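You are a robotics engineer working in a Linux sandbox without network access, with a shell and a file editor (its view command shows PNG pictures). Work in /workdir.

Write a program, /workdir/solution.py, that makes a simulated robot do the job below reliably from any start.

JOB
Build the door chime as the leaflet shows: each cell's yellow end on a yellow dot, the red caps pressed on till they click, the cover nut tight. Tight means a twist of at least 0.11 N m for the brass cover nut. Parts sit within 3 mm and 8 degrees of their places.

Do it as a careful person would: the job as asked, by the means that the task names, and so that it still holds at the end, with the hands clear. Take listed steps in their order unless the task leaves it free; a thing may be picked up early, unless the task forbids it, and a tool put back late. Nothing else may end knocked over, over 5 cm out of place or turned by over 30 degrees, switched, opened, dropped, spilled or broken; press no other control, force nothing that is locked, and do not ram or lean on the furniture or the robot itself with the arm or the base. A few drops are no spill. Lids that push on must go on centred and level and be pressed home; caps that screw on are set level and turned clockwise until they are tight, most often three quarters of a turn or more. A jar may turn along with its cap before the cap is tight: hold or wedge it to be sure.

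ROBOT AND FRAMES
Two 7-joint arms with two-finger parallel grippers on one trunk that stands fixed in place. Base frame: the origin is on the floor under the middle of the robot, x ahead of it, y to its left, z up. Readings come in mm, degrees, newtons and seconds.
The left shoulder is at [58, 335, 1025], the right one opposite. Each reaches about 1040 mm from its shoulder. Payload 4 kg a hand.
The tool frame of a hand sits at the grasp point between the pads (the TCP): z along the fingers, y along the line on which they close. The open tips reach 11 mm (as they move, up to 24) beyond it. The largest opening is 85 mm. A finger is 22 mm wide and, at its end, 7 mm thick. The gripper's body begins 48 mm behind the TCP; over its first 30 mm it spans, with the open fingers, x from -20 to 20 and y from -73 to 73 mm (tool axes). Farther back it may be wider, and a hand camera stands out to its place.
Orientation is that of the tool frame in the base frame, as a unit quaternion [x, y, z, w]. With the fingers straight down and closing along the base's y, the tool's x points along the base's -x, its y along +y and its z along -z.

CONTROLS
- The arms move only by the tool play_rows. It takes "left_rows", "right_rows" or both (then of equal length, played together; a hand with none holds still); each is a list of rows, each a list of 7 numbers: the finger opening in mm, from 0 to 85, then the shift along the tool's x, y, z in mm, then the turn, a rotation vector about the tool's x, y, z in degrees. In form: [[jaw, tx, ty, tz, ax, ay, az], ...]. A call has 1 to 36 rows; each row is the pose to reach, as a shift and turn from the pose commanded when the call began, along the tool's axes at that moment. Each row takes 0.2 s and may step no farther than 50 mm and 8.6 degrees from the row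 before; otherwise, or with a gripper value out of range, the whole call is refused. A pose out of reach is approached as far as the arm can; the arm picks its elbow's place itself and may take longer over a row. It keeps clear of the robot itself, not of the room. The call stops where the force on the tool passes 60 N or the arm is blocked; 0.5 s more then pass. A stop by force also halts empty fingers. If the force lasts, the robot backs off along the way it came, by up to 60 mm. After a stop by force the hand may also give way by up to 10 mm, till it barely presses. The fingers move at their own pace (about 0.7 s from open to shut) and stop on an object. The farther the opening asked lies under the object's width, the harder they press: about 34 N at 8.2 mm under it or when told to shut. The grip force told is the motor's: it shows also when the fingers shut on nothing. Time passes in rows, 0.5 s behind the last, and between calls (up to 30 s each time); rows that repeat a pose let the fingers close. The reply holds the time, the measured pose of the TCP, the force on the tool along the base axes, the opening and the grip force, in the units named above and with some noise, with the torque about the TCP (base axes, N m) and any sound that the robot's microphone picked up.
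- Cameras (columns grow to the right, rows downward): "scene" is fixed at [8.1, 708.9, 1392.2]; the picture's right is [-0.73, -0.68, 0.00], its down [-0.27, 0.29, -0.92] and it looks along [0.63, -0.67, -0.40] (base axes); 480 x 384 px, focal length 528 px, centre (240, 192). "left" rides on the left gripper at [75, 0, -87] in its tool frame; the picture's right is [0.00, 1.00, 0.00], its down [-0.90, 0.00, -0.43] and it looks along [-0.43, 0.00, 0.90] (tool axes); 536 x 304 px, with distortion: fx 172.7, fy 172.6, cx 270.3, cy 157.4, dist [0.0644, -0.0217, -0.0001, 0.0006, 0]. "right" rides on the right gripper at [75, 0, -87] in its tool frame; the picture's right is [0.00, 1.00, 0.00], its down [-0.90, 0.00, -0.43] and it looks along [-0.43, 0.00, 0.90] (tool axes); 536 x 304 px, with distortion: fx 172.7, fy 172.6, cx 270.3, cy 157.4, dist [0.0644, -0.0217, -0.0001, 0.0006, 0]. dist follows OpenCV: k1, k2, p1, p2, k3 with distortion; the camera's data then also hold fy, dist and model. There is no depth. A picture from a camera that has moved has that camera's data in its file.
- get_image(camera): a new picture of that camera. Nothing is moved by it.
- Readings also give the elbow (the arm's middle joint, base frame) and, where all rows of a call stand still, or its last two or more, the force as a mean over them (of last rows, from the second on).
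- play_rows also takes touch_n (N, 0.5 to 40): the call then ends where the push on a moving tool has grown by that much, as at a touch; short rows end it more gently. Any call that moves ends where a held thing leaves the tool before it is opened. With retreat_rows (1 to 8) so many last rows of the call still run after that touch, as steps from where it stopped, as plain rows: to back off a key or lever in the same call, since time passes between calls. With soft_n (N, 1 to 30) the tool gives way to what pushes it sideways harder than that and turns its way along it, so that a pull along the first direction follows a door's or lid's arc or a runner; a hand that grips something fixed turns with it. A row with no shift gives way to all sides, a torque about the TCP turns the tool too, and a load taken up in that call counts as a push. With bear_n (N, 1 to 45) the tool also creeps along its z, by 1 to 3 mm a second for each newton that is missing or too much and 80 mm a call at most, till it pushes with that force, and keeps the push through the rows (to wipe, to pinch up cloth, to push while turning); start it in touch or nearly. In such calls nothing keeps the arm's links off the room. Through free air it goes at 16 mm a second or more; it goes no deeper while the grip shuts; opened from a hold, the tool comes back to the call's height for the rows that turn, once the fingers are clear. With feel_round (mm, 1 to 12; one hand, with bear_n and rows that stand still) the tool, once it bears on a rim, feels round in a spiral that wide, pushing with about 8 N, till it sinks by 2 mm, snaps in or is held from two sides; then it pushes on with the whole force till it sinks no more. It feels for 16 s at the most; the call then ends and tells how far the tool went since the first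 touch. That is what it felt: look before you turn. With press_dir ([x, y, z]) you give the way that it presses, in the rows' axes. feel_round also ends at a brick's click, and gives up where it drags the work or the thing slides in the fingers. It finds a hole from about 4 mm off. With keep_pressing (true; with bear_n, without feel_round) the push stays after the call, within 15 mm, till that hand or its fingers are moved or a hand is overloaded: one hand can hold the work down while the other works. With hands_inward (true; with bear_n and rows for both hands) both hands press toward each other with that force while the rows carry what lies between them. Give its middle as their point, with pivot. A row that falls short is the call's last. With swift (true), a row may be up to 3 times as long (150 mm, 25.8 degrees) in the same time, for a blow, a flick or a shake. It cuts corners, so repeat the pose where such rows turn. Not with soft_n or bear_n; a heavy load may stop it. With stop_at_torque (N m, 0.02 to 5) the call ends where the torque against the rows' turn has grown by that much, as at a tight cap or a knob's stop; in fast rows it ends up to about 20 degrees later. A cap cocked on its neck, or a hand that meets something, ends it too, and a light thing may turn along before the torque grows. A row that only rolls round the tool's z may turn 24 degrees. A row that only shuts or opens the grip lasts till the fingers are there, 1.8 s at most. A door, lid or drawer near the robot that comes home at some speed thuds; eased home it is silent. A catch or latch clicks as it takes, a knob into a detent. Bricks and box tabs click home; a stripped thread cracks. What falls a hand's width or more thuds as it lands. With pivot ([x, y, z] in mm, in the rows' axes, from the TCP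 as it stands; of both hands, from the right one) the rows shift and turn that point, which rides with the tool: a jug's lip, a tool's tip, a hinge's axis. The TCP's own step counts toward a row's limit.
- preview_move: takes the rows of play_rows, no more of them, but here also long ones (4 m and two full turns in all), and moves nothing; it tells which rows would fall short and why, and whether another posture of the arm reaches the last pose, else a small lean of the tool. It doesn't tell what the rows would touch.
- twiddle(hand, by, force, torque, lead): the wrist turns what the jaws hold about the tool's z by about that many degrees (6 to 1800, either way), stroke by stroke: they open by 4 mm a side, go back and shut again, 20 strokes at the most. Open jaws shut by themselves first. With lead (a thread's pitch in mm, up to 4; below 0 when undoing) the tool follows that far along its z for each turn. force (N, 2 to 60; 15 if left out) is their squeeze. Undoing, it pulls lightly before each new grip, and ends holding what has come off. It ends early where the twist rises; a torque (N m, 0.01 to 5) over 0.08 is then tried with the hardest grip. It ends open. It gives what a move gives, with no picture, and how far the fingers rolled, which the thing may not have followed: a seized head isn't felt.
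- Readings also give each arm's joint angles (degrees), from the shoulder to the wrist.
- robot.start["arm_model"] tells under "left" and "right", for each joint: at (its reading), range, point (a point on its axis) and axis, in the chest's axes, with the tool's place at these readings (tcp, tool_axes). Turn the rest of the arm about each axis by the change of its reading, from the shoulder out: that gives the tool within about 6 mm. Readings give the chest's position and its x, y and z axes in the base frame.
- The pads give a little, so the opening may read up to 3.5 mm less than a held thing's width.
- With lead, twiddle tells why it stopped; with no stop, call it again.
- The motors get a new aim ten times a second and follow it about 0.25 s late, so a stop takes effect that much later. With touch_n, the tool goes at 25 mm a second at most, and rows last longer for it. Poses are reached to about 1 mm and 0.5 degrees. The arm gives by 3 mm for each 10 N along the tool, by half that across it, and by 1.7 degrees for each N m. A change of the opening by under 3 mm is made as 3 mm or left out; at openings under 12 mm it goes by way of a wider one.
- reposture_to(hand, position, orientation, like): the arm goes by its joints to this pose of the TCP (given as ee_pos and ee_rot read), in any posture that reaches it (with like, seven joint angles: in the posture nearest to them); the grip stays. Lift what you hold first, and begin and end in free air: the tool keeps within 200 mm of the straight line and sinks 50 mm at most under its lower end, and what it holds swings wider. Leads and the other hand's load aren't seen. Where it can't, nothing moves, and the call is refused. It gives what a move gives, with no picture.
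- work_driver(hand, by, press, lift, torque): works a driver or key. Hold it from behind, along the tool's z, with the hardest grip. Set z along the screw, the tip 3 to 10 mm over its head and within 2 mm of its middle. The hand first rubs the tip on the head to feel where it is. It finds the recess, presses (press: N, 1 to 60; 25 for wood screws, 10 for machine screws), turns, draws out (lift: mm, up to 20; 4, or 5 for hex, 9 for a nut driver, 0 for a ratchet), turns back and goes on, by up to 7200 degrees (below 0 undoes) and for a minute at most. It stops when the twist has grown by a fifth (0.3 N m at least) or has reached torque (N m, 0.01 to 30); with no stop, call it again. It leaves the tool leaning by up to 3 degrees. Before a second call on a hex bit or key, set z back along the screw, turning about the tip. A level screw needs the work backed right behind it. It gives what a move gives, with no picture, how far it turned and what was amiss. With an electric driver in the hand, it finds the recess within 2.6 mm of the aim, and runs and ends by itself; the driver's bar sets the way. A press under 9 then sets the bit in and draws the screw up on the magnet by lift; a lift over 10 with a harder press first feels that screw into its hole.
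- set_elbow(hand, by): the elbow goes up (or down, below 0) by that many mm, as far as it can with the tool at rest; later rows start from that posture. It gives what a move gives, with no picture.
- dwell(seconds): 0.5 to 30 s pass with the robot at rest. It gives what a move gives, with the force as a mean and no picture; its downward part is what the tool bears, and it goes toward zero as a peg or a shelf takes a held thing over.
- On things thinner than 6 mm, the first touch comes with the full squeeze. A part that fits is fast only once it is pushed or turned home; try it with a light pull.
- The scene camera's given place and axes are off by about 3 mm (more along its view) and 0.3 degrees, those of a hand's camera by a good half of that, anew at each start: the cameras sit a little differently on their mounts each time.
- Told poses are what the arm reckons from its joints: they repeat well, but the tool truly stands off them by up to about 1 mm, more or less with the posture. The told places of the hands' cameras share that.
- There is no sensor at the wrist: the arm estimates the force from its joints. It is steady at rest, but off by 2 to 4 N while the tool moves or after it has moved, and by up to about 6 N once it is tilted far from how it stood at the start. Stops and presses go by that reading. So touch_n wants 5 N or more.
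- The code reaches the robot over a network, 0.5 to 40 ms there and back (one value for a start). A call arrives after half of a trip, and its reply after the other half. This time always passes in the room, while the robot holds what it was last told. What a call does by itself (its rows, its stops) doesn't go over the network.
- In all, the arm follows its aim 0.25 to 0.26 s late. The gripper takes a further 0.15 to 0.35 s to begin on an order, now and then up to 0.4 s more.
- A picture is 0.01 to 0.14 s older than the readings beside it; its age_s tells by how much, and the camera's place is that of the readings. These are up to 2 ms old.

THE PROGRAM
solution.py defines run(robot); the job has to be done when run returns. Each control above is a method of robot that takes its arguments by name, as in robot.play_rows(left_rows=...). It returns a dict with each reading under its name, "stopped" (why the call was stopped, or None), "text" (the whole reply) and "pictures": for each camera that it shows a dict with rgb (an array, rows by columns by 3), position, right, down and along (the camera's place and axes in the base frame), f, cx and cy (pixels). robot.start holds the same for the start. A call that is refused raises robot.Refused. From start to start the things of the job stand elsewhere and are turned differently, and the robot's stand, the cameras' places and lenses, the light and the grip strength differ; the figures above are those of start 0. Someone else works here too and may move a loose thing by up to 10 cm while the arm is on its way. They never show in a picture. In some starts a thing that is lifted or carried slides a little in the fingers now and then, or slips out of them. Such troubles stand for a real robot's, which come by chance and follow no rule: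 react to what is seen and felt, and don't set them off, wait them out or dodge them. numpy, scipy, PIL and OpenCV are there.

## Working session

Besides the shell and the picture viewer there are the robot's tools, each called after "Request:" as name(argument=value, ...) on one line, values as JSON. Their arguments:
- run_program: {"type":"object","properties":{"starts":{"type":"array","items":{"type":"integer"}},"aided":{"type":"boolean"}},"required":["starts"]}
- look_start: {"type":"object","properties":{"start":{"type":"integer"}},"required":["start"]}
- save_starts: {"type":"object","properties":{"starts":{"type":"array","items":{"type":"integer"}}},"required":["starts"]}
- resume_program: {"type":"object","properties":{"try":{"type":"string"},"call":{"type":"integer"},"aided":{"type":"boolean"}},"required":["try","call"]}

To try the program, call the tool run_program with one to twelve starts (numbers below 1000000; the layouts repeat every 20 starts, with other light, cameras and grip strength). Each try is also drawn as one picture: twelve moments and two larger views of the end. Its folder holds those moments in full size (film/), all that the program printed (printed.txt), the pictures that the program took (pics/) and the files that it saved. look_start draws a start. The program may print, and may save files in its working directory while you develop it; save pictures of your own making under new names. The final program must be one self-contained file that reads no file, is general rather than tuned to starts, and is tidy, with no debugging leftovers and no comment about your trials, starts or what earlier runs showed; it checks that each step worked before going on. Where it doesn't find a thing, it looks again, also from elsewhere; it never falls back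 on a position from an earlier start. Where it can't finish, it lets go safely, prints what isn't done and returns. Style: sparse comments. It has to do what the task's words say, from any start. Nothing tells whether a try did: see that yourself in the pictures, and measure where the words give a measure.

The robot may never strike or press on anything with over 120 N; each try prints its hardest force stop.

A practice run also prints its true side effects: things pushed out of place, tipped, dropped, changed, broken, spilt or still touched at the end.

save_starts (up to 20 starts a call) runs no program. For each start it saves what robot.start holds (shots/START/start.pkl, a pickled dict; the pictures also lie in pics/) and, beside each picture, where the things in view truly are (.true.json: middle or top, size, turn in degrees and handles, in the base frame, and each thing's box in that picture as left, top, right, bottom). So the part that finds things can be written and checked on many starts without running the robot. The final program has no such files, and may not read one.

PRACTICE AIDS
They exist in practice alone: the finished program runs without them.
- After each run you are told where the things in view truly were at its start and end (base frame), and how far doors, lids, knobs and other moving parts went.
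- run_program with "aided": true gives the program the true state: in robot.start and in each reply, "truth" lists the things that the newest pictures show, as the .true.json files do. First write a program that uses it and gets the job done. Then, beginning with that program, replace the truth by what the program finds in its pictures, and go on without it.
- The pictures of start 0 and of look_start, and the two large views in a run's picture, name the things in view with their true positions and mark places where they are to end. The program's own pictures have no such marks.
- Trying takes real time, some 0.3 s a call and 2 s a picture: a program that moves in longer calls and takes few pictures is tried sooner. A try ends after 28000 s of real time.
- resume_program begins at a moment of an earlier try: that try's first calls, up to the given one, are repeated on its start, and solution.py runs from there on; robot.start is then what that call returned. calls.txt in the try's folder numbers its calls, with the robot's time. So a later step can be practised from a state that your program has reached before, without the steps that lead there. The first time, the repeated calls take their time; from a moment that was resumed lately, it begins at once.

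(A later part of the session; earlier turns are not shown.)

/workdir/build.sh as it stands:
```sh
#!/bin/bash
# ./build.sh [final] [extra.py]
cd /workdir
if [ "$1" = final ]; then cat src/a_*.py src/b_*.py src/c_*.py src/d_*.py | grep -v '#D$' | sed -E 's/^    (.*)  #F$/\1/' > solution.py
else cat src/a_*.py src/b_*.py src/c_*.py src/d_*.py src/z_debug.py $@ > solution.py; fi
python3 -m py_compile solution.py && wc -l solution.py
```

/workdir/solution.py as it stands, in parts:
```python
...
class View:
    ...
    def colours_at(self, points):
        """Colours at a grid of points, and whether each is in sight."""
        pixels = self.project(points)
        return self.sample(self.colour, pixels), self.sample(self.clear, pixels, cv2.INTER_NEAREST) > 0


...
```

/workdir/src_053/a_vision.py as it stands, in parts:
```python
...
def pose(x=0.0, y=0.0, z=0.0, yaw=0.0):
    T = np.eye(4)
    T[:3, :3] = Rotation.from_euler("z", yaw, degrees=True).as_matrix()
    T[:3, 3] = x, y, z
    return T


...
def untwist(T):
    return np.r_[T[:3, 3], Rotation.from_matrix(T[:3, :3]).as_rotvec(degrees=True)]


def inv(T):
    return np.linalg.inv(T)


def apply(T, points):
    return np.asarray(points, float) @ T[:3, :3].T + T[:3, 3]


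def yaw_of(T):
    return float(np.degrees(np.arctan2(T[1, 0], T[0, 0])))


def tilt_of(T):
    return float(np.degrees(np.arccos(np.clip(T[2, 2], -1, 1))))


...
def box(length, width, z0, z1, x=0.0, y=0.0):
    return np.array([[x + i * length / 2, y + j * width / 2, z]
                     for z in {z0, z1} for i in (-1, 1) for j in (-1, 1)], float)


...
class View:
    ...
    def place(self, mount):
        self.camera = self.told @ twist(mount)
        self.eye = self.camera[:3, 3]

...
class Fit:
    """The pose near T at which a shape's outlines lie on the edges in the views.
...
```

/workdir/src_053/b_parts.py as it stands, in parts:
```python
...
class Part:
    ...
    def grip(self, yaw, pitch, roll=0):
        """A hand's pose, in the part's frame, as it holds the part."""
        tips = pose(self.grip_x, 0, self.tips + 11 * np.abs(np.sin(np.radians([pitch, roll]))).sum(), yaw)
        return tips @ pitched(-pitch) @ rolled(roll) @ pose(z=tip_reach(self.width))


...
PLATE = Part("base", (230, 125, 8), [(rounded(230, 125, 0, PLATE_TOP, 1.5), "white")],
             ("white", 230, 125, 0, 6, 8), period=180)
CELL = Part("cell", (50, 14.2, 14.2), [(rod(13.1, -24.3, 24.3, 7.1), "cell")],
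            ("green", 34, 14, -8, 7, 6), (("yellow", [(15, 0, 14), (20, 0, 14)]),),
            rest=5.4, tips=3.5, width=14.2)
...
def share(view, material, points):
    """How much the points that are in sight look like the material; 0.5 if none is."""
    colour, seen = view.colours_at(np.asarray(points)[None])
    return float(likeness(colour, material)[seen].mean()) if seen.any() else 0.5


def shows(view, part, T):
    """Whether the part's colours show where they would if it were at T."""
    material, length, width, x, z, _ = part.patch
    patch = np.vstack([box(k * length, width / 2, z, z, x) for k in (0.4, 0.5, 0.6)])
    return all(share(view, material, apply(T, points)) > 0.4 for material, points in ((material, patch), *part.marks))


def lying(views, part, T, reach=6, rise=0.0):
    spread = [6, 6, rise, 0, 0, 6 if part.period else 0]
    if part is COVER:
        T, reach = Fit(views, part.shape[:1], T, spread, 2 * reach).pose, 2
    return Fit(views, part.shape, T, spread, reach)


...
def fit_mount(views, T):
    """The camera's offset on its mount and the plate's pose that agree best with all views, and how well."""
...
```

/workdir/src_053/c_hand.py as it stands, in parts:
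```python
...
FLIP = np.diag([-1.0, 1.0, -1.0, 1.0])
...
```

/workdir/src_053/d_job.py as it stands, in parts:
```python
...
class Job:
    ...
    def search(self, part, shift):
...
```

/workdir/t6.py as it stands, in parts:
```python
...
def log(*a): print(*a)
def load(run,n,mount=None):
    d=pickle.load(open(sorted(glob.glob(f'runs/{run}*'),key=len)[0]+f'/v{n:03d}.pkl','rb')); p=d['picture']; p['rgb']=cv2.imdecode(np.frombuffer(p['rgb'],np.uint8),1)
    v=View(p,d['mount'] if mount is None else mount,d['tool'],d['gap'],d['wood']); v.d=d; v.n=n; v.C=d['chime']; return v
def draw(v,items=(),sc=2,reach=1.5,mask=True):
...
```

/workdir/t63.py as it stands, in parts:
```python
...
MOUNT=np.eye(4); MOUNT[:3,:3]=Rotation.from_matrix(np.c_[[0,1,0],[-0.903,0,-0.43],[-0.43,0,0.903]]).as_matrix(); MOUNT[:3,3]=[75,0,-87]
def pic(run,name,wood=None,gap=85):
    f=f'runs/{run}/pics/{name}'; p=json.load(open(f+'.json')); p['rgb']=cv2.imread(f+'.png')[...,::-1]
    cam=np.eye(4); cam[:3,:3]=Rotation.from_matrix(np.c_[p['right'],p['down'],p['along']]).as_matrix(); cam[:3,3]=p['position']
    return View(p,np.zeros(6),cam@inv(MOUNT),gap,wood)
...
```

View /workdir/mine/o.png

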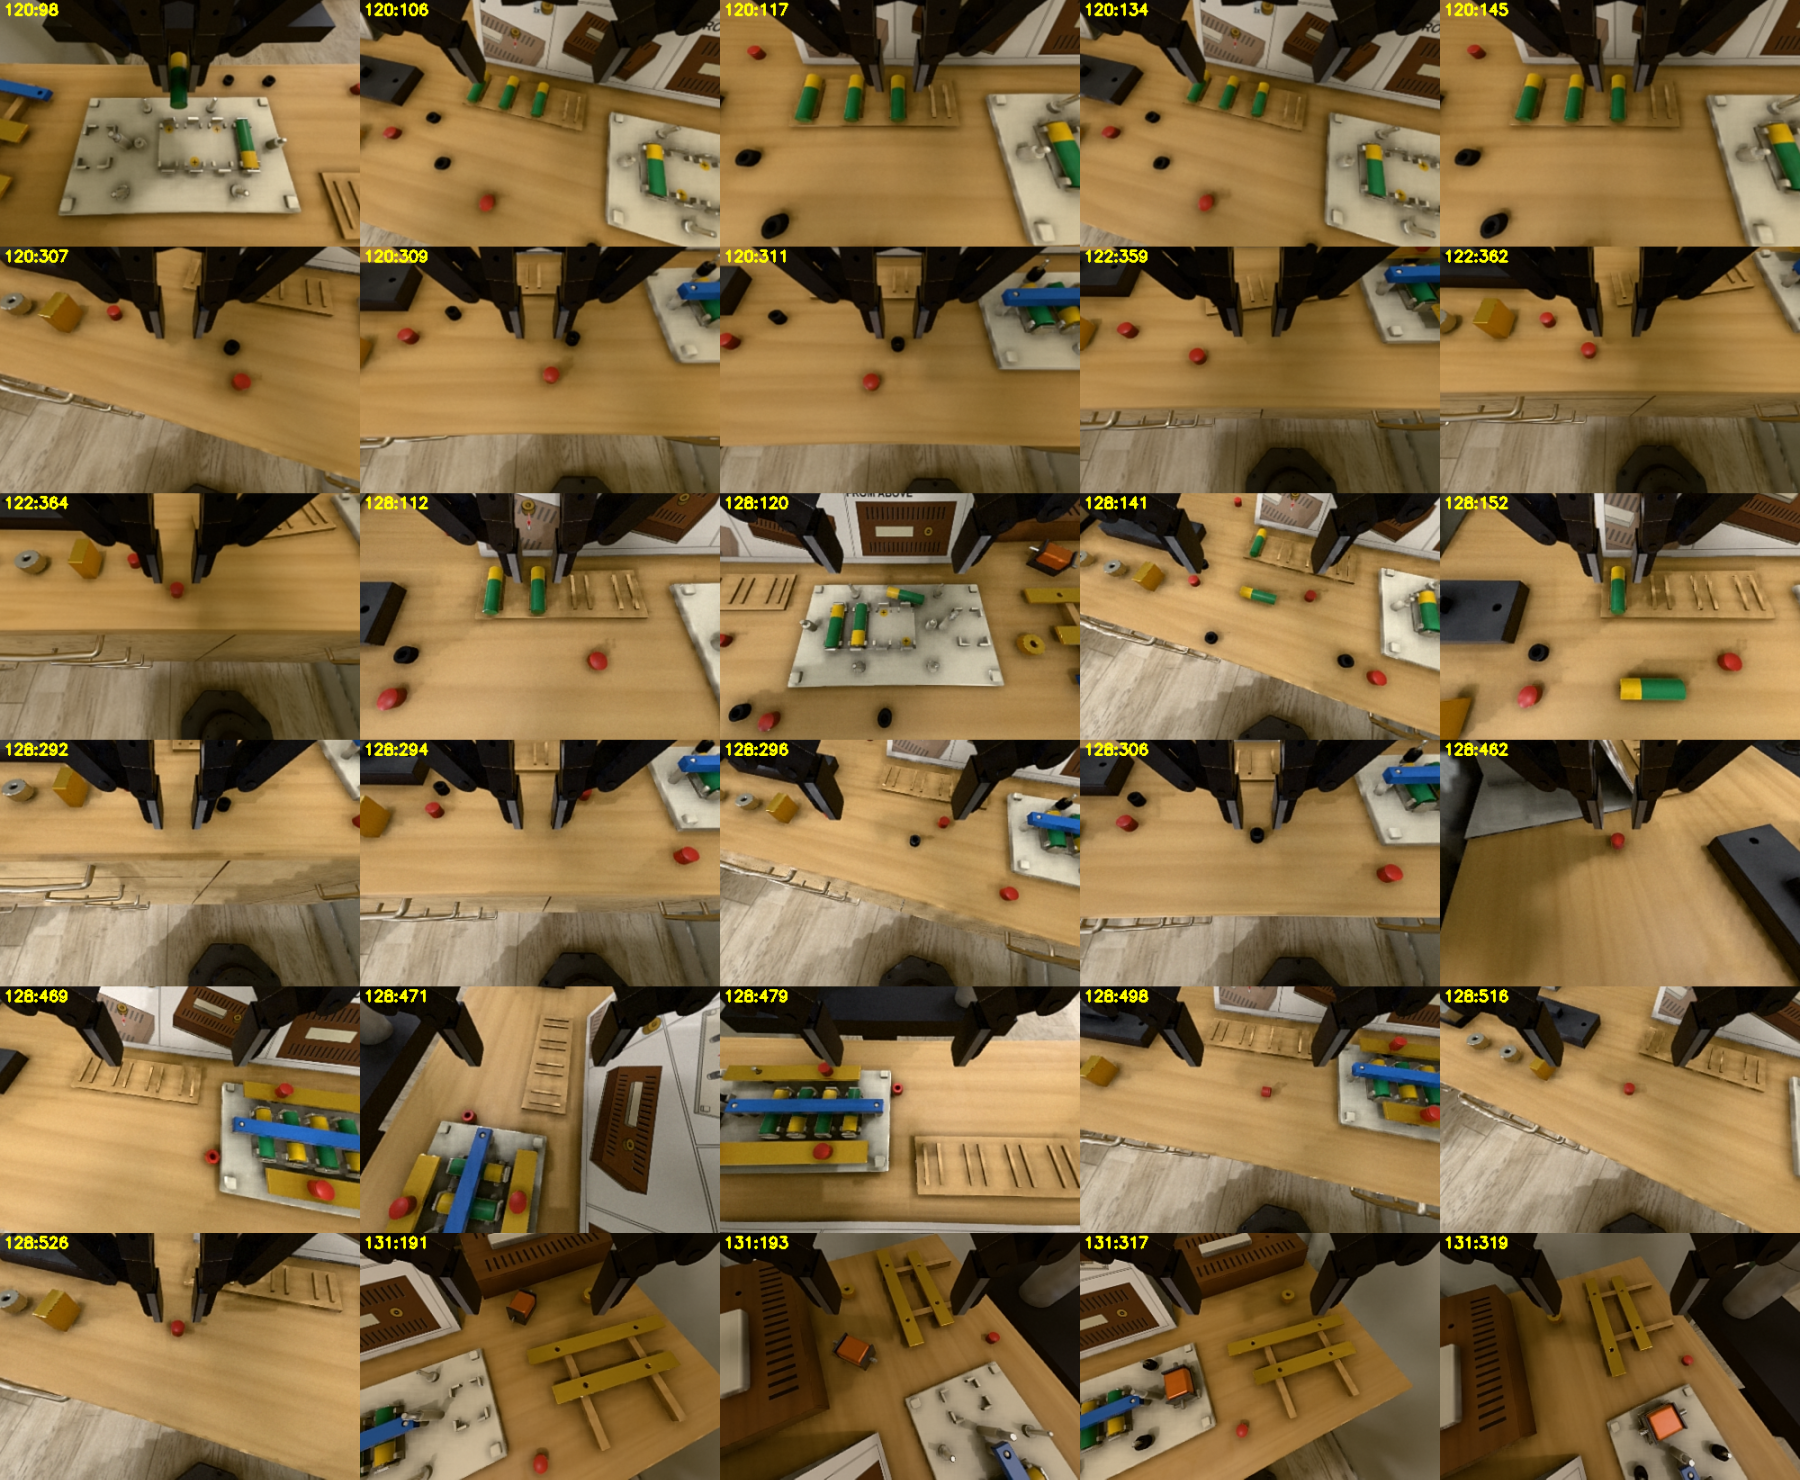

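```bash
cd /workdir
cat > t82.py <<'E'
from t63 import *
def study(run,cal,offers):
    w=pic(run,f'{cal[0]:03d}_left').wood
    vs=[pic(run,f'{n:03d}_left',w) for n in cal]; w=vs[-1].wood
    c=np.r_[vs[0].tool[:2,3]+[0,-30],905.]
    T=lying(vs,PLATE,pose(*c,-90),12,0).pose
    m,C,s=fit_mount(vs,T); print(run,'mount',m,s)
    out=[]
    for n in offers:
        v=pic(run,f'{n:03d}_left',w,gap=14); v.place(m)
        H=v.tool@FLIP
        for yaw in (0,180):
            for pitch in (0,4,8,13):
                T=H@inv(CELL.grip(yaw,pitch)); f=Fit([v],CELL.shape,T,CELL.play,4)
                if pitch==round(tilt_of(H)) or abs(pitch-tilt_of(H))<2:
                    material,length,width,x,z,_=CELL.patch
                    patch=np.vstack([box(k*length,width/2,z,z,x) for k in (0.4,0.5,0.6)])
                    g,y=share(v,'green',apply(f.pose,patch)),share(v,'yellow',apply(f.pose,CELL.marks[0][1]))
                    print(n,yaw,pitch,'score %.2f'%f.score,f.support,untwist(inv(T)@f.pose)[:3],'green %.2f yellow %.2f'%(g,y))
                    if yaw==0: out.append(draw(v,[(CELL.shape,f.pose)],sc=4,mask=False)[100:620,860:1280])
    return out
ims=study('053_start120',(35,38,41,43),(68,98,126,153))
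cv2.imwrite('mine/o.png',np.hstack(ims))
E
python3 t82.py
```

```text
053_start120 mount [ 1.76  1.01 -0.96 -0.02 -0.1  -0.08] 0.9169675090252708
68 0 0 score 0.62 26 [0.73 0.42 0.  ] green 1.00 yellow 1.00
68 180 0 score 0.62 26 [-0.73 -0.42  0.  ] green 0.50 yellow 0.00
98 0 0 score 0.79 33 [ 0.47  0.46 -0.  ] green 1.00 yellow 1.00
98 180 0 score 0.79 33 [-0.47 -0.46 -0.  ] green 0.50 yellow 0.00
126 0 0 score 0.81 34 [0.55 0.47 0.  ] green 1.00 yellow 1.00
126 180 0 score 0.81 34 [-0.55 -0.47  0.  ] green 0.50 yellow 0.00
153 0 0 score 0.79 33 [0.56 0.45 0.  ] green 1.00 yellow 1.00
153 180 0 score 0.79 33 [-0.56 -0.45  0.  ] green 0.50 yellow 0.00
```

View /workdir/mine/o.png

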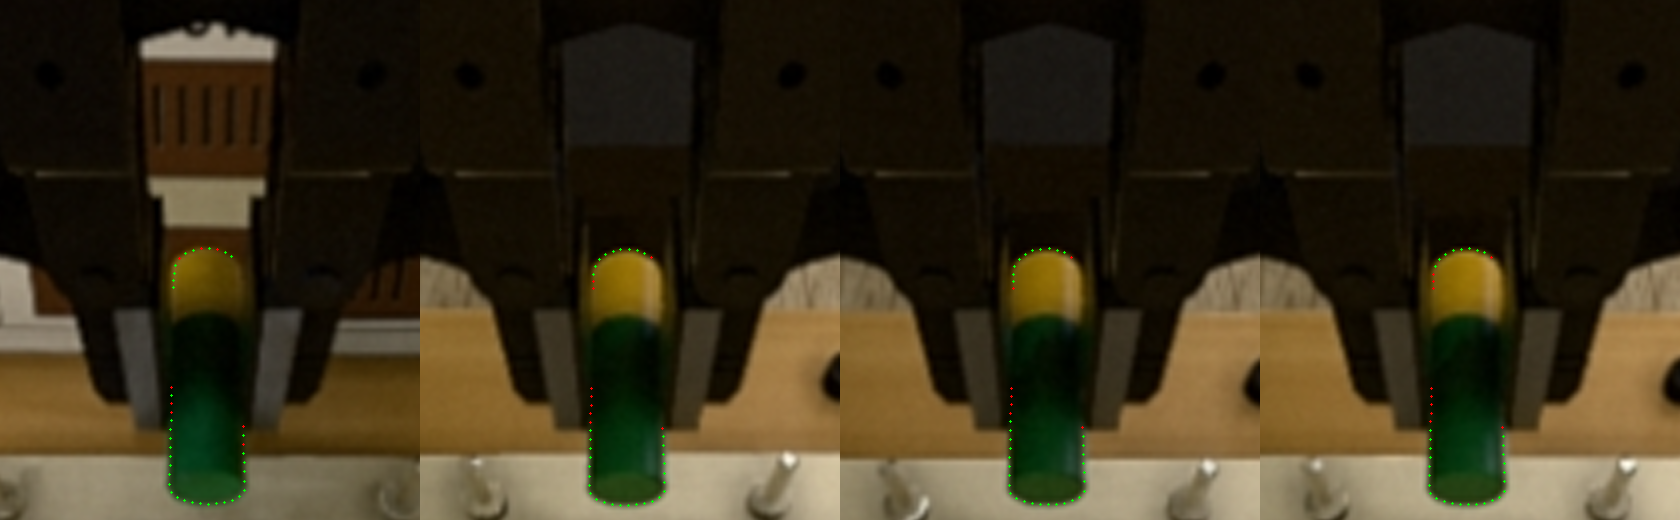

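```bash
cd /workdir && awk '$1>=68 && $1<=135 {printf "%s:%s%s ", $1,$2,($4=="get_image"?"*":"")} END {print ""}' runs/053_start120/calls.txt; cat > xcells.py <<'E'
_steps = Job.steps
Job.steps = lambda self: _steps(self)[:2]
Job.tighten = lambda self, hand: None
E
./build.sh xcells.py
```

```text
68:132.6 69:133.7 70:134.8 71:135.9 72:137.4 73:139.8 74:139.8* 75:140.5 76:141.6 77:143.3 78:144.2 79:149.4 80:151.1 81:151.1* 82:156.3 83:158.3 84:160.8 85:162.3 86:163.1 87:164.8 88:164.8* 89:168.5 90:168.5* 91:172.4 92:172.4* 93:176.2 94:176.2* 95:183.2 96:187.7 97:187.7* 98:188.5 99:189.6 100:191.3 101:192.2 102:193.5 103:198.7 104:200.4 105:200.4* 106:205.6 107:207.5 108:210.2 109:211.7 110:212.4 111:214.2 112:214.2* 113:217.9 114:217.9* 115:221.8 116:221.8* 117:225.5 118:225.6* 119:232.6 120:237.1 121:237.1* 122:237.8 123:238.9 124:240.4 125:241.4 126:246.5 127:248.2 128:248.3* 129:249.4 130:250.5 131:251.4 132:252.3 133:253.4 134:255.9 135:257.7 
1719 solution.py
```

Request:
run_program(starts=[120], aided=true)

```text
start 120: the program ran to its end; ended at 168 s after 92 calls; force stops 0; side effects: none; picture: runs/054_start120/film.png
truly, at the start (base frame, mm): rubber grommet middle [520.0, 269.0, 910.0], turned 10.0 degrees; green chime cell middle [626.0, 267.0, 917.0], turned -90.0 degrees; rubber grommet middle [568.0, 309.0, 910.0], turned -64.0 degrees; green chime cell middle [626.0, 222.0, 917.0], turned -90.0 degrees; rubber grommet middle [482.0, 90.0, 910.0], turned 18.0 degrees; green chime cell middle [626.0, 177.0, 917.0], turned -90.0 degrees; rubber grommet middle [481.0, 35.0, 910.0], turned 32.0 degrees; green chime cell middle [626.0, 133.0, 917.0], turned -90.0 degrees; long tone bar middle [592.0, -294.0, 919.0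], turned -103.0 degrees; short tone bar middle [542.0, -282.0, 919.0], turned -103.0 degrees; blue cell clamp middle [495.0, -272.0, 921.0], turned -103.0 degrees; striker coil middle [663.0, -235.0, 920.0], turned -175.0 degrees; brown chime cover middle [783.0, -275.0, 930.0], turned -90.0 degrees; red push cap middle [690.0, 348.0, 911.0], turned -69.0 degrees; red push cap middle [466.0, -29.0, 911.0], turned 54.0 degrees; red push cap middle [496.0, 203.0, 911.0], turned 36.0 degrees
truly, at the end (base frame, mm): rubber grommet middle [520.0, 269.0, 910.0], turned 10.0 degrees; green chime cell middle [626.0, 267.0, 917.0], turned -90.0 degrees; rubber grommet middle [568.0, 309.0, 910.0], turned -64.0 degrees; green chime cell middle [574.0, 9.0, 923.0], turned 90.0 degrees; rubber grommet middle [482.0, 90.0, 910.0], turned 18.0 degrees; green chime cell middle [573.0, 37.0, 923.0], turned -90.0 degrees; rubber grommet middle [481.0, 35.0, 910.0], turned 32.0 degrees; green chime cell middle [626.0, 132.0, 917.0], turned -90.0 degrees; long tone bar middle [592.0, -294.0, 919.0], turned -103.0 degrees; short tone bar middle [542.0, -282.0, 919.0], turned -103.0 degrees; blue cell clamp middle [495.0, -272.0, 921.0], turned -103.0 degrees; striker coil middle [663.0, -235.0, 920.0], turned -175.0 degrees; brown chime cover middle [783.0, -275.0, 930.0], turned -90.0 degrees; red push cap middle [690.0, 348.0, 911.0], turned -69.0 degrees; red push cap middle [466.0, -29.0, 911.0], turned 54.0 degrees; red push cap middle [496.0, 203.0, 911.0], turned 36.0 degrees
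The chime is built.
```

```bash
cd /workdir && cp final_053.py solution.py; d=$(ls -d runs/05[4-9]_start120 | tail -1); echo $d; awk '/STEP/{n++} n>=1' $d/log.txt | grep -E "STEP|held|chime|PUT|SLIP|NOT|DOWN|PRESSED|plan|seen|view" | cut -c1-190 | head -50
```

```text
runs/054_start120
[ 107 c47] STEP cell
[ 107 c47] plan cell left 0.0 [-210.82   52.84    5.4 ] [ 0.   0.  27.5  0.   0.   0. ]
[ 127 c49]   view 19 left hover cell
[ 127 c49] seen [ 0.19  0.67 -0.    0.    0.    0.05] [0.9516129032258065]
[ 141 c56]   view 20 left offer cell
[ 141 c56] chime [0.05 0.07 0.08] 0.98 336 [0.06 0.04 0.03]
[ 141 c56] held [ 0.66 -0.3   0.    0.   -0.    0.  ] 0.88 29 [0.18 0.13 0.   0.   0.   0.  ] True
[ 156 c63] DOWN cell [0.02 0.77 0.2 ] [-2.6  1.3 12.4]
[ 166 c68] PRESSED cell 0 -0.2 [0.4 1.1 0.6] 0
[ 168 c69] STEP cell
[ 168 c69] plan cell left 6.01 [-256.03   53.97    5.4 ] [ 0.   0.  27.5  0.   0.   0. ]
[ 171 c71]   view 21 left hover cell
[ 171 c71] seen [-0.67 -0.17 -0.    0.    0.    0.45] [0.9523809523809523]
[ 188 c78]   view 22 left offer cell
[ 188 c78] chime [ 0.16 -0.75  0.38] 0.97 328 [0.06 0.04 0.03]
[ 188 c78] held [ 1.97  0.65  0.   -0.   -0.   -0.  ] 0.6 24 [0.17 0.16 0.   0.   0.   0.  ] True
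[ 201 c85] DOWN cell [ 0.14 -0.08  0.2 ] [-1.8  2.3 11.4]
[ 211 c90] PRESSED cell 0 -0.2 [-1.2  0.6  0.4] 0
```

```bash
cd /workdir; cmp solution.py final_053.py && echo "solution.py = final_053"; sed -n '/c71\] seen/,/c78\] held/p' runs/054_start120/log.txt | cut -c1-170; grep mount runs/054_start120/log.txt | cut -c1-140; cat > t83.py <<'E'
from t63 import *
run='053_start120'
w=pic(run,'035_left').wood
vs=[pic(run,f'{n:03d}_left',w) for n in (35,38,41,43)]; w=vs[-1].wood
T=lying(vs,PLATE,pose(*np.r_[vs[0].tool[:2,3]+[0,-30],905.],-90),12,0).pose
m,C,s=fit_mount(vs,T)
material,length,width,x,z,_=CELL.patch
patch=np.vstack([box(k*length,width/2,z,z,x) for k in (0.4,0.5,0.6)])
for n in (98,126):
  for gap in (13,14.2):
    v=pic(run,f'{n:03d}_left',w,gap=gap); v.place(m); H=v.tool@FLIP
    for dz in (-2,-1,0,1,2):
        row=[]
        for dx in (-2,-1,0,1,2):
            T=H@inv(pose(dx,0,dz)@CELL.grip(0,0)); f=Fit([v],CELL.shape,T,CELL.play,4)
            seen=v.colours_at(apply(f.pose,CELL.marks[0][1])[None])[1].sum()
            row.append('%.2f/%d x%+.1f g%.1f y%.1f(%d)'%(f.score,f.support,untwist(inv(T)@f.pose)[0],share(v,'green',apply(f.pose,patch)),share(v,'yellow',apply(f.pose,CELL.marks[0][1])),seen))
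        print(n,gap,dz,' | '.join(row))
E
python3 t83.py
```

```text
solution.py = final_053
[ 171 c71] seen [-0.67 -0.17 -0.    0.    0.    0.45] [0.9523809523809523]
[ 172 c72]     l at [-257.69   52.36   47.9 ] yaw 0 tilt 0.2 err [-0.49 -0.14  0.  ] F [-3.3   0.11 -0.6 ] gap 23.9 0.0 j 10 40 -1 65 1 75 169 spl 5  
[ 173 c73]     l at [-257.59   52.26   33.3 ] yaw 0 tilt 0.2 err [-0.39 -0.24  0.1 ] F [-2.   2.  -0.8] gap 23.9 0.0 j 10 41 -1 67 1 72 169 spl 6 {'touch_n': 7} 
[ 175 c74]     l at [-257.59   52.26   33.4 ] yaw 0 tilt 0.5 err [-0.2  -0.12  0.15] F [-2.3  1.9 -1.1] gap 14.4 18.2 j 10 41 -1 67 1 72 168 spl 6  
[ 177 c75]     l at [-257.29   51.96   45.  ] yaw 0 tilt 0.5 err [ 0.2  -0.36 -0.32] F [-2.4  0.3 -2.7] gap 14.4 17.8 j 10 40 -1 66 1 74 168 spl 7  
[ 185 c76]     l at [-22.14 -31.75  79.4 ] yaw 165 tilt 0.3 err [0.25 0.9  0.3 ] F [-2.7  1.6 -1.3] gap 14.4 18.3 j 50 44 35 57 -24 85 -6 spl -72  
[ 187 c77]     l at [  0.55 -39.29 100.7 ] yaw -180 tilt 0.2 err [0.55 0.71 0.7 ] F [ 0.5 -2.4 -1.3] gap 14.4 17.8 j 53 45 40 52 -27 90 -23 spl -76  
[ 188 c78]   view 22 left offer cell
[ 188 c78] chime [ 0.16 -0.75  0.38] 0.97 328 [0.06 0.04 0.03]
[ 188 c78] held [ 1.97  0.65  0.   -0.   -0.   -0.  ] 0.6 24 [0.17 0.16 0.   0.   0.   0.  ] True
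[  26 c14] mount right [ 0.66 -0.73 -0.03 -0.21 -0.07 -0.02] [571.64 -34.09 905.2   -0.    -0.   -90.  ] 0.75
[  71 c38] mount left [ 1.22  0.83 -0.97 -0.04  0.01 -0.  ] [572.53 -35.43 904.9    0.     0.   -89.98] 0.92
98 13 -2 0.97/33 x-2.7 g1.0 y1.0(2) | 0.97/33 x-1.7 g1.0 y1.0(2) | 0.97/33 x-0.7 g1.0 y1.0(2) | 0.97/33 x+0.3 g1.0 y1.0(2) | 0.97/33 x+1.3 g1.0 y1.0(2)
98 13 -1 1.00/33 x-2.1 g1.0 y1.0(2) | 1.00/33 x-1.1 g1.0 y1.0(2) | 1.00/33 x-0.2 g1.0 y1.0(2) | 1.00/33 x+0.8 g1.0 y1.0(2) | 1.00/33 x+1.8 g1.0 y1.0(2)
98 13 0 0.94/32 x-1.5 g1.0 y1.0(2) | 0.94/32 x-0.5 g1.0 y1.0(2) | 0.94/32 x+0.5 g1.0 y1.0(2) | 0.94/32 x+1.5 g1.0 y1.0(2) | 0.94/32 x+2.5 g1.0 y1.0(2)
98 13 1 0.94/33 x-0.9 g1.0 y1.0(2) | 0.94/33 x+0.1 g1.0 y1.0(2) | 0.94/33 x+1.1 g1.0 y1.0(2) | 0.94/33 x+2.1 g1.0 y1.0(2) | 0.94/33 x+3.1 g1.0 y1.0(2)
98 13 2 0.86/31 x-0.4 g1.0 y1.0(2) | 0.86/31 x+0.6 g1.0 y1.0(2) | 0.83/30 x+1.6 g1.0 y1.0(2) | 0.83/30 x+2.5 g1.0 y1.0(2) | 0.81/29 x+3.5 g1.0 y1.0(2)
98 14.2 -2 0.78/35 x-2.7 g1.0 y1.0(2) | 0.80/36 x-1.7 g1.0 y1.0(2) | 0.80/36 x-0.7 g1.0 y1.0(2) | 0.80/36 x+0.3 g1.0 y1.0(2) | 0.80/36 x+1.3 g1.0 y1.0(2)
98 14.2 -1 0.78/35 x-2.1 g1.0 y1.0(2) | 0.78/35 x-1.1 g1.0 y1.0(2) | 0.78/35 x-0.2 g1.0 y1.0(2) | 0.78/35 x+0.8 g1.0 y1.0(2) | 0.78/35 x+1.8 g1.0 y1.0(2)
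98 14.2 0 0.73/33 x-1.5 g1.0 y1.0(2) | 0.73/33 x-0.5 g1.0 y1.0(2) | 0.73/33 x+0.5 g1.0 y1.0(2) | 0.73/33 x+1.5 g1.0 y1.0(2) | 0.73/33 x+2.5 g1.0 y1.0(2)
98 14.2 1 0.73/32 x-0.9 g1.0 y1.0(2) | 0.73/32 x+0.1 g1.0 y1.0(2) | 0.75/33 x+1.1 g1.0 y1.0(2) | 0.75/33 x+2.1 g1.0 y1.0(2) | 0.75/33 x+3.1 g1.0 y1.0(2)
98 14.2 2 0.70/31 x-0.4 g1.0 y1.0(2) | 0.68/30 x+0.6 g1.0 y1.0(2) | 0.68/30 x+1.6 g1.0 y1.0(2) | 0.66/29 x+2.5 g1.0 y1.0(2) | 0.66/29 x+3.5 g1.0 y1.0(2)
126 13 -2 1.00/33 x-2.6 g1.0 y1.0(2) | 1.00/33 x-1.6 g1.0 y1.0(2) | 1.00/33 x-0.7 g1.0 y1.0(2) | 1.00/33 x+0.3 g1.0 y1.0(2) | 1.00/33 x+1.3 g1.0 y1.0(2)
126 13 -1 0.97/32 x-2.1 g1.0 y1.0(2) | 0.94/31 x-1.1 g1.0 y1.0(2) | 0.94/31 x-0.1 g1.0 y1.0(2) | 0.94/31 x+0.9 g1.0 y1.0(2) | 0.94/31 x+1.9 g1.0 y1.0(2)
126 13 0 0.94/32 x-1.4 g1.0 y1.0(2) | 0.94/32 x-0.4 g1.0 y1.0(2) | 0.94/32 x+0.5 g1.0 y1.0(2) | 0.94/32 x+1.5 g1.0 y1.0(2) | 0.94/32 x+2.5 g1.0 y1.0(2)
126 13 1 0.94/32 x-0.8 g1.0 y1.0(2) | 0.94/32 x+0.2 g1.0 y1.0(2) | 0.94/32 x+1.2 g1.0 y1.0(2) | 0.94/32 x+2.2 g1.0 y1.0(2) | 0.94/32 x+3.1 g1.0 y1.0(2)
126 13 2 0.81/29 x-0.3 g1.0 y1.0(2) | 0.81/29 x+0.6 g1.0 y1.0(2) | 0.81/29 x+1.6 g1.0 y1.0(2) | 0.86/31 x+2.7 g1.0 y1.0(2) | 0.86/30 x+3.6 g1.0 y1.0(2)
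126 14.2 -2 0.84/37 x-2.6 g1.0 y1.0(2) | 0.84/37 x-1.7 g1.0 y1.0(2) | 0.84/37 x-0.7 g1.0 y1.0(2) | 0.84/37 x+0.3 g1.0 y1.0(2) | 0.84/37 x+1.3 g1.0 y1.0(2)
126 14.2 -1 0.78/35 x-2.1 g1.0 y1.0(2) | 0.78/35 x-1.1 g1.0 y1.0(2) | 0.76/34 x-0.1 g1.0 y1.0(2) | 0.76/34 x+0.9 g1.0 y1.0(2) | 0.78/35 x+1.9 g1.0 y1.0(2)
126 14.2 0 0.77/34 x-1.4 g1.0 y1.0(2) | 0.77/34 x-0.4 g1.0 y1.0(2) | 0.77/34 x+0.6 g1.0 y1.0(2) | 0.77/34 x+1.5 g1.0 y1.0(2) | 0.77/34 x+2.5 g1.0 y1.0(2)
126 14.2 1 0.79/34 x-0.8 g1.0 y1.0(2) | 0.79/34 x+0.2 g1.0 y1.0(2) | 0.79/34 x+1.2 g1.0 y1.0(2) | 0.77/34 x+2.2 g1.0 y1.0(2) | 0.77/34 x+3.2 g1.0 y1.0(2)
126 14.2 2 0.68/30 x-0.3 g1.0 y1.0(2) | 0.68/30 x+0.6 g1.0 y1.0(2) | 0.73/32 x+1.7 g1.0 y1.0(2) | 0.73/32 x+2.7 g1.0 y1.0(2) | 0.66/29 x+3.6 g1.0 y1.0(2)
```

```bash
cd /workdir && cat > t84.py <<'E'
import t63
from t63 import *
r=load('054_start120',22)
M=inv(r.tool)@r.told; print('camera in tool',M[:3,3],untwist(inv(MOUNT)@M))
t63.MOUNT[:]=M
run='053_start120'
w=pic(run,'035_left').wood
vs=[pic(run,f'{n:03d}_left',w) for n in (35,38,41,43)]; w=vs[-1].wood
T=lying(vs,PLATE,pose(*np.r_[vs[0].tool[:2,3]+[0,-30],905.],-90),12,0).pose
m,C,s=fit_mount(vs,T); print(m, r.d['mount'], w, r.d['wood'])
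material,length,width,x,z,_=CELL.patch
patch=np.vstack([box(k*length,width/2,z,z,x) for k in (0.4,0.5,0.6)])
ims=[]
for n in (98,126,153,0):
    v=pic(run,f'{n:03d}_left',w,gap=14.4) if n else r
    if n: v.place(r.d['mount'])
    H=v.tool@FLIP
    for dz in (-1,0,1):
        row=[]
        for dx in (-1,0,1):
            T=H@inv(pose(dx,0,dz)@CELL.grip(0,0)); f=Fit([v],CELL.shape,T,CELL.play,4)
            seen=v.colours_at(apply(f.pose,CELL.marks[0][1])[None])[1].sum()
            row.append('%.2f/%d x%+.1f y%+.1f g%.1f y%.1f(%d)'%(f.score,f.support,*untwist(inv(T)@f.pose)[:2],share(v,'green',apply(f.pose,patch)),share(v,'yellow',apply(f.pose,CELL.marks[0][1])),seen))
            if dx==dz==0: ims.append(draw(v,[(CELL.shape,f.pose)],sc=4,mask=True)[100:620,860:1280])
        print(n,dz,' | '.join(row))
cv2.imwrite('mine/o.png',np.hstack(ims))
E
python3 t84.py
```

```text
camera in tool [ 74.5   0.8 -89. ] [ 0.8   1.31 -1.59 -0.04 -0.03 -0.01]
[ 1.76  1.01 -0.96 -0.02 -0.1  -0.08] [ 1.22  0.83 -0.97 -0.04  0.01 -0.  ] [144. 107.  52.] [156. 119.  65.]
98 -1 0.86/31 x+0.6 y+0.7 g1.0 y1.0(2) | 0.86/31 x+1.6 y+0.7 g1.0 y1.0(2) | 0.86/31 x+2.6 y+0.7 g1.0 y1.0(2)
98 0 0.71/27 x+1.2 y+0.7 g1.0 y1.0(2) | 0.74/28 x+2.2 y+0.7 g1.0 y1.0(2) | 0.74/28 x+3.1 y+0.7 g1.0 y1.0(2)
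98 1 0.66/27 x+1.3 y+0.7 g1.0 y1.0(2) | 0.63/26 x+2.3 y+0.7 g1.0 y1.0(2) | 0.61/25 x+3.2 y+0.7 g1.0 y1.0(2)
126 -1 0.81/29 x+0.7 y+0.6 g1.0 y1.0(2) | 0.81/29 x+1.7 y+0.6 g1.0 y1.0(2) | 0.81/29 x+2.7 y+0.6 g1.0 y1.0(2)
126 0 0.67/26 x+1.3 y+0.6 g1.0 y1.0(2) | 0.67/26 x+2.3 y+0.6 g1.0 y1.0(2) | 0.67/26 x+3.3 y+0.6 g1.0 y1.0(2)
126 1 0.62/25 x+1.4 y+0.7 g1.0 y1.0(2) | 0.56/23 x+2.4 y+0.7 g1.0 y1.0(2) | 0.51/21 x+3.3 y+0.6 g1.0 y1.0(2)
153 -1 0.78/28 x+0.7 y+0.7 g1.0 y1.0(2) | 0.80/28 x+1.7 y+0.7 g1.0 y1.0(2) | 0.78/28 x+2.6 y+0.7 g1.0 y1.0(2)
153 0 0.68/26 x+1.2 y+0.7 g1.0 y1.0(2) | 0.63/24 x+2.1 y+0.7 g1.0 y1.0(2) | 0.63/24 x+3.1 y+0.7 g1.0 y1.0(2)
153 1 0.53/21 x+1.3 y+0.6 g1.0 y1.0(2) | 0.53/21 x+2.2 y+0.6 g1.0 y1.0(2) | 0.53/21 x+3.2 y+0.6 g1.0 y1.0(2)
0 -1 0.74/28 x+0.3 y+0.8 g1.0 y1.0(2) | 0.74/28 x+1.3 y+0.8 g1.0 y1.0(2) | 0.74/28 x+2.3 y+0.8 g1.0 y1.0(2)
0 0 0.67/26 x+0.9 y+0.7 g1.0 y1.0(2) | 0.67/26 x+1.9 y+0.7 g1.0 y1.0(2) | 0.67/26 x+2.9 y+0.7 g1.0 y1.0(2)
0 1 0.59/23 x+1.5 y+0.6 g1.0 y1.0(2) | 0.56/22 x+2.5 y+0.6 g1.0 y1.0(2) | 0.56/22 x+3.5 y+0.7 g1.0 y1.0(2)
```

View /workdir/mine/o.png

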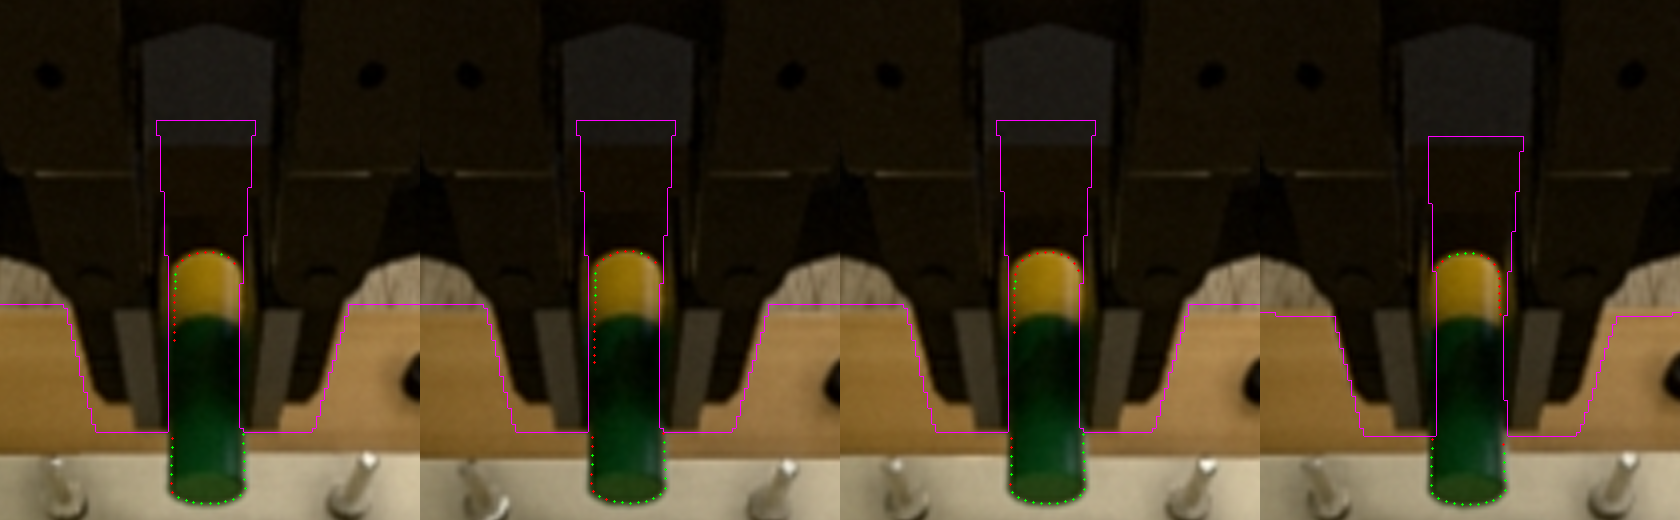

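```bash
cd /workdir && cat > t85.py <<'E'
import t63
from t63 import *
r=load('054_start120',22)
t63.MOUNT[:]=inv(r.tool)@r.told
run='053_start120'
w=None
for n in (35,38,41,43): w=pic(run,f'{n:03d}_left',w).wood; print(n,w)
material,length,width,x,z,_=CELL.patch
patch=np.vstack([box(k*length,width/2,z,z,x) for k in (0.4,0.5,0.6)])
for guess in (w,r.d['wood']):
  for n in (68,98,126,153):
    v=pic(run,f'{n:03d}_left',guess,gap=14.4); v.place(r.d['mount']); H=v.tool@FLIP
    T=H@inv(CELL.grip(0,0)); f=Fit([v],CELL.shape,T,CELL.play,4)
    c,seen=v.colours_at(apply(f.pose,CELL.marks[0][1])[None]); c=c[0]; warm=np.log(c[:,0]/c[:,1]); ye=np.log(c[:,1]/c[:,2])
    print(n,guess,v.wood,'%.2f'%f.score,untwist(inv(T)@f.pose)[:2],'green %.2f'%share(v,'green',apply(f.pose,patch)),'warm',warm,'y',ye-3*warm+1.5*c[:,1],shows(v,CELL,f.pose))
E
python3 t85.py; echo; cat runs/0[34]*/log.txt runs/054*/log.txt 2>/dev/null | grep -A0 -E "offer cell|held" | awk '/offer cell/{c=1;next} /held/&&c{print; c=0}' | python3 -c "
import sys,re,numpy as np
R=[]
for l in sys.stdin:
    m=re.search(r'held \[([^\]]*)\] (\S+) (\d+) \[[^\]]*\] (\w+)',l); s=list(map(float,m[1].split())); R.append((s[0],s[1],float(m[2]),int(m[3]),m[4]=='True'))
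R=np.array(R); print(len(R),'shows false',(R[:,4]==0).sum()); print(np.percentile(R[:,:4],[0,2,50,98,100],axis=0).round(2))"
```

```text
35 [153. 114.  55.]
38 [151. 113.  59.]
41 [148. 112.  60.]
43 [156. 118.  65.]
68 [156. 118.  65.] [151. 113.  58.] 0.70 [2.1  0.58] green 1.00 warm [-0.03 -0.02] y [2.65 2.74] True
98 [156. 118.  65.] [180. 137.  77.] 0.71 [2.18 0.65] green 1.00 warm [0. 0.] y [2.94 3.05] True
126 [156. 118.  65.] [169. 129.  72.] 0.67 [2.26 0.6 ] green 1.00 warm [0.01 0.  ] y [2.91 3.03] True
153 [156. 118.  65.] [179. 137.  77.] 0.63 [2.1  0.72] green 1.00 warm [0.01 0.  ] y [2.92 3.1 ] True
68 [156. 119.  65.] [151. 113.  57.] 0.72 [2.09 0.58] green 1.00 warm [-0.03 -0.02] y [2.64 2.72] True
98 [156. 119.  65.] [179. 137.  76.] 0.71 [2.16 0.66] green 1.00 warm [0.01 0.01] y [2.91 3.02] True
126 [156. 119.  65.] [169. 129.  72.] 0.67 [2.26 0.6 ] green 1.00 warm [0.01 0.  ] y [2.91 3.03] True
153 [156. 119.  65.] [179. 137.  76.] 0.68 [2.14 0.71] green 1.00 warm [0.01 0.  ] y [2.91 3.08] True

240 shows false 0
[[-2.5  -0.71  0.31 14.  ]
 [-1.45 -0.51  0.45 17.  ]
 [ 0.54  0.22  0.78 27.  ]
 [ 2.24  0.77  0.97 34.  ]
 [ 3.51  0.95  1.   36.  ]]
```

```bash
cd /workdir && cat > t86.py <<'E'
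import t63
from t63 import *
r=load('054_start120',22)
t63.MOUNT[:]=inv(r.tool)@r.told
run='053_start120'; w=r.d['wood']
vs=[pic(run,f'{n:03d}_left',w) for n in (35,38,41,43)]
T=lying(vs,PLATE,pose(*np.r_[vs[0].tool[:2,3]+[0,-30],905.],-90),12,0).pose
for zc in (904.5,905.,905.5,906.):
  m,C,s=fit_mount(vs,pose(*T[:2,3],zc,yaw_of(T))); print(zc,m,round(s,2))
  for n in (68,98,126,153):
    row=[]
    for gap in (14.0,14.6):
      v=pic(run,f'{n:03d}_left',w,gap=gap); v.place(m); H=v.tool@FLIP
      for dz,p in ((-0.5,0),(0.5,0),(0.5,0.7),(0.5,-0.7),(1.2,0)):
        T2=H@inv(pose(0,0,dz)@CELL.grip(0,p)); f=Fit([v],CELL.shape,T2,CELL.play,4)
        row.append('%.2f x%+.1f'%(f.score,untwist(inv(T2)@f.pose)[0]))
    print('  ',n,' | '.join(row))
E
python3 t86.py
```

```text
904.5 [ 1.77  0.79 -0.5  -0.02 -0.11 -0.08] 0.92
   68 0.53 x+1.7 | 0.54 x+2.3 | 0.50 x+2.2 | 0.63 x+2.4 | 0.53 x+2.5 | 0.49 x+1.7 | 0.45 x+2.3 | 0.42 x+2.2 | 0.50 x+2.4 | 0.45 x+2.6
   98 0.64 x+1.7 | 0.67 x+2.3 | 0.42 x+2.3 | 0.67 x+2.4 | 0.36 x+2.6 | 0.59 x+1.7 | 0.59 x+2.3 | 0.35 x+2.1 | 0.61 x+2.4 | 0.33 x+2.6
   126 0.61 x+1.8 | 0.61 x+2.5 | 0.62 x+2.6 | 0.58 x+2.5 | 0.59 x+2.9 | 0.59 x+1.8 | 0.57 x+2.5 | 0.57 x+2.6 | 0.51 x+2.5 | 0.42 x+2.9
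   153 0.72 x+1.8 | 0.56 x+2.3 | 0.39 x+1.9 | 0.56 x+2.5 | 0.44 x+2.3 | 0.71 x+1.8 | 0.54 x+2.3 | 0.36 x+1.9 | 0.53 x+2.4 | 0.37 x+2.1
905.0 [ 1.77  1.01 -0.95 -0.01 -0.11 -0.08] 0.92
   68 0.57 x+2.0 | 0.56 x+2.5 | 0.57 x+2.3 | 0.61 x+2.6 | 0.54 x+2.6 | 0.45 x+2.0 | 0.45 x+2.5 | 0.48 x+2.3 | 0.49 x+2.6 | 0.44 x+2.6
   98 0.72 x+2.1 | 0.53 x+2.6 | 0.34 x+2.3 | 0.53 x+2.7 | 0.35 x+2.5 | 0.68 x+2.1 | 0.50 x+2.6 | 0.30 x+2.2 | 0.52 x+2.7 | 0.30 x+2.5
   126 0.67 x+2.2 | 0.42 x+2.6 | 0.31 x+2.2 | 0.56 x+2.8 | 0.29 x+2.6 | 0.61 x+2.2 | 0.37 x+2.6 | 0.29 x+2.3 | 0.51 x+2.8 | 0.27 x+2.6
   153 0.61 x+2.1 | 0.39 x+2.4 | 0.49 x+2.0 | 0.50 x+2.6 | 0.49 x+2.3 | 0.55 x+2.1 | 0.36 x+2.3 | 0.44 x+2.0 | 0.46 x+2.7 | 0.43 x+2.3
905.5 [ 1.78  1.23 -1.4  -0.01 -0.11 -0.08] 0.92
   68 0.54 x+2.3 | 0.57 x+2.6 | 0.54 x+2.5 | 0.58 x+2.8 | 0.54 x+2.8 | 0.45 x+2.3 | 0.47 x+2.6 | 0.45 x+2.5 | 0.48 x+2.8 | 0.41 x+2.8
   98 0.64 x+2.3 | 0.35 x+2.5 | 0.37 x+2.3 | 0.39 x+2.8 | 0.51 x+2.6 | 0.59 x+2.4 | 0.30 x+2.5 | 0.32 x+2.4 | 0.35 x+2.8 | 0.40 x+2.6
   126 0.61 x+2.5 | 0.32 x+2.6 | 0.34 x+2.4 | 0.33 x+2.9 | 0.37 x+2.7 | 0.57 x+2.5 | 0.27 x+2.6 | 0.33 x+2.4 | 0.32 x+2.9 | 0.40 x+2.6
   153 0.53 x+2.4 | 0.49 x+2.2 | 0.49 x+2.2 | 0.44 x+2.5 | 0.49 x+2.5 | 0.51 x+2.3 | 0.40 x+2.2 | 0.41 x+2.2 | 0.40 x+2.4 | 0.42 x+2.5
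906.0 [ 1.78  1.44 -1.85 -0.02 -0.11 -0.08] 0.92
   68 0.56 x+2.5 | 0.54 x+2.7 | 0.54 x+2.7 | 0.54 x+2.9 | 0.54 x+3.0 | 0.43 x+2.5 | 0.41 x+2.8 | 0.44 x+2.7 | 0.46 x+2.9 | 0.43 x+3.0
   98 0.53 x+2.6 | 0.46 x+2.5 | 0.54 x+2.4 | 0.44 x+2.8 | 0.54 x+2.7 | 0.50 x+2.6 | 0.38 x+2.5 | 0.44 x+2.4 | 0.37 x+2.8 | 0.44 x+2.7
   126 0.42 x+2.6 | 0.38 x+2.6 | 0.43 x+2.5 | 0.32 x+3.1 | 0.46 x+2.8 | 0.37 x+2.6 | 0.30 x+2.7 | 0.37 x+2.5 | 0.27 x+2.9 | 0.40 x+2.9
   153 0.33 x+2.4 | 0.49 x+2.4 | 0.49 x+2.4 | 0.47 x+2.6 | 0.49 x+2.8 | 0.36 x+2.3 | 0.43 x+2.4 | 0.39 x+2.5 | 0.40 x+2.6 | 0.40 x+2.8
```

```bash
cd /workdir; cp final_053.py solution.py; cmp solution.py runs/053_start120/solution.py && echo same; grep -n "#" solution.py | grep -v -- "-----" | cut -c1-150; grep -n -E "^(import|from) " solution.py
```

```text
same
98:# Mixes of red, green and blue (each relative to the bench's wood) in which a material stands out.
185:            # In warm light, floor and walls look like wood too, but paler.
307:    size: tuple          # length, width, height
308:    shape: list          # convex solids, each with the tint that shows its outline
309:    patch: tuple         # what is searched for: material, length, width, x, z, margin
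310:    marks: tuple = ()    # materials that show at points on its top
311:    period: int = 360    # the turn after which it looks the same, 0 if round
312:    rest: float = 0.0    # the height of the rack on which it is laid out
313:    tips: float = 1.5    # where the fingertips go, over its underside
314:    width: float = 14.0  # what the fingers then span
315:    spare: float = 3.0   # by how much that may be more
317:    squeeze: float = 9.0                      # how far under its width the fingers are sent
318:    play: tuple = (2, 0.3, 0, 0, 0, 0)        # how it may be off in the fingers
319:    held: list = None                         # its shape there, if the fingers hide much of it
372:# For a part in any pose: its solids, each with the materials that show where it is.
471:        # Brass shines: it shows its own colour only where it faces up.
500:        # Other materials count only as far as the main one shows; an upturned coil shows little of it.
502:        # A view may be spoilt by glare, or by something in front of the part.
643:# The gripper's body and the wrist lie within BULK of these points.
837:# Places in the chime's frame, and the hand's pitch, from which the bench is looked over.
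846:# Heights over its seat: where a part first meets the chime, where it counts as in, where it is sent;
847:# and the push that it may get.
851:# How far over its seat a part may stand once it is pressed, and the hardest press that it may get.
933:            # Turning a steeply tilted hand would swing the elbow out.
1211:        # The pads centre the part and square it to themselves; a long part keeps most of its roll.
1288:                # Held like this it can be set up: the end on the camera's side will be the top.
1482:            # A grommet that stays wedged on its pin would lift the base; let go, it drops home.
1507:                # Its cradle grips it, so once it is in there it cannot be lifted without the base.
1550:            # Partly in, it would lift the base with it if it were taken out.
7:import copy
8:from contextlib import suppress
9:from dataclasses import dataclass, replace
10:from itertools import product
12:import cv2
13:import numpy as np
14:from scipy import ndimage
15:from scipy.spatial import ConvexHull
16:from scipy.spatial.transform import Rotation
```

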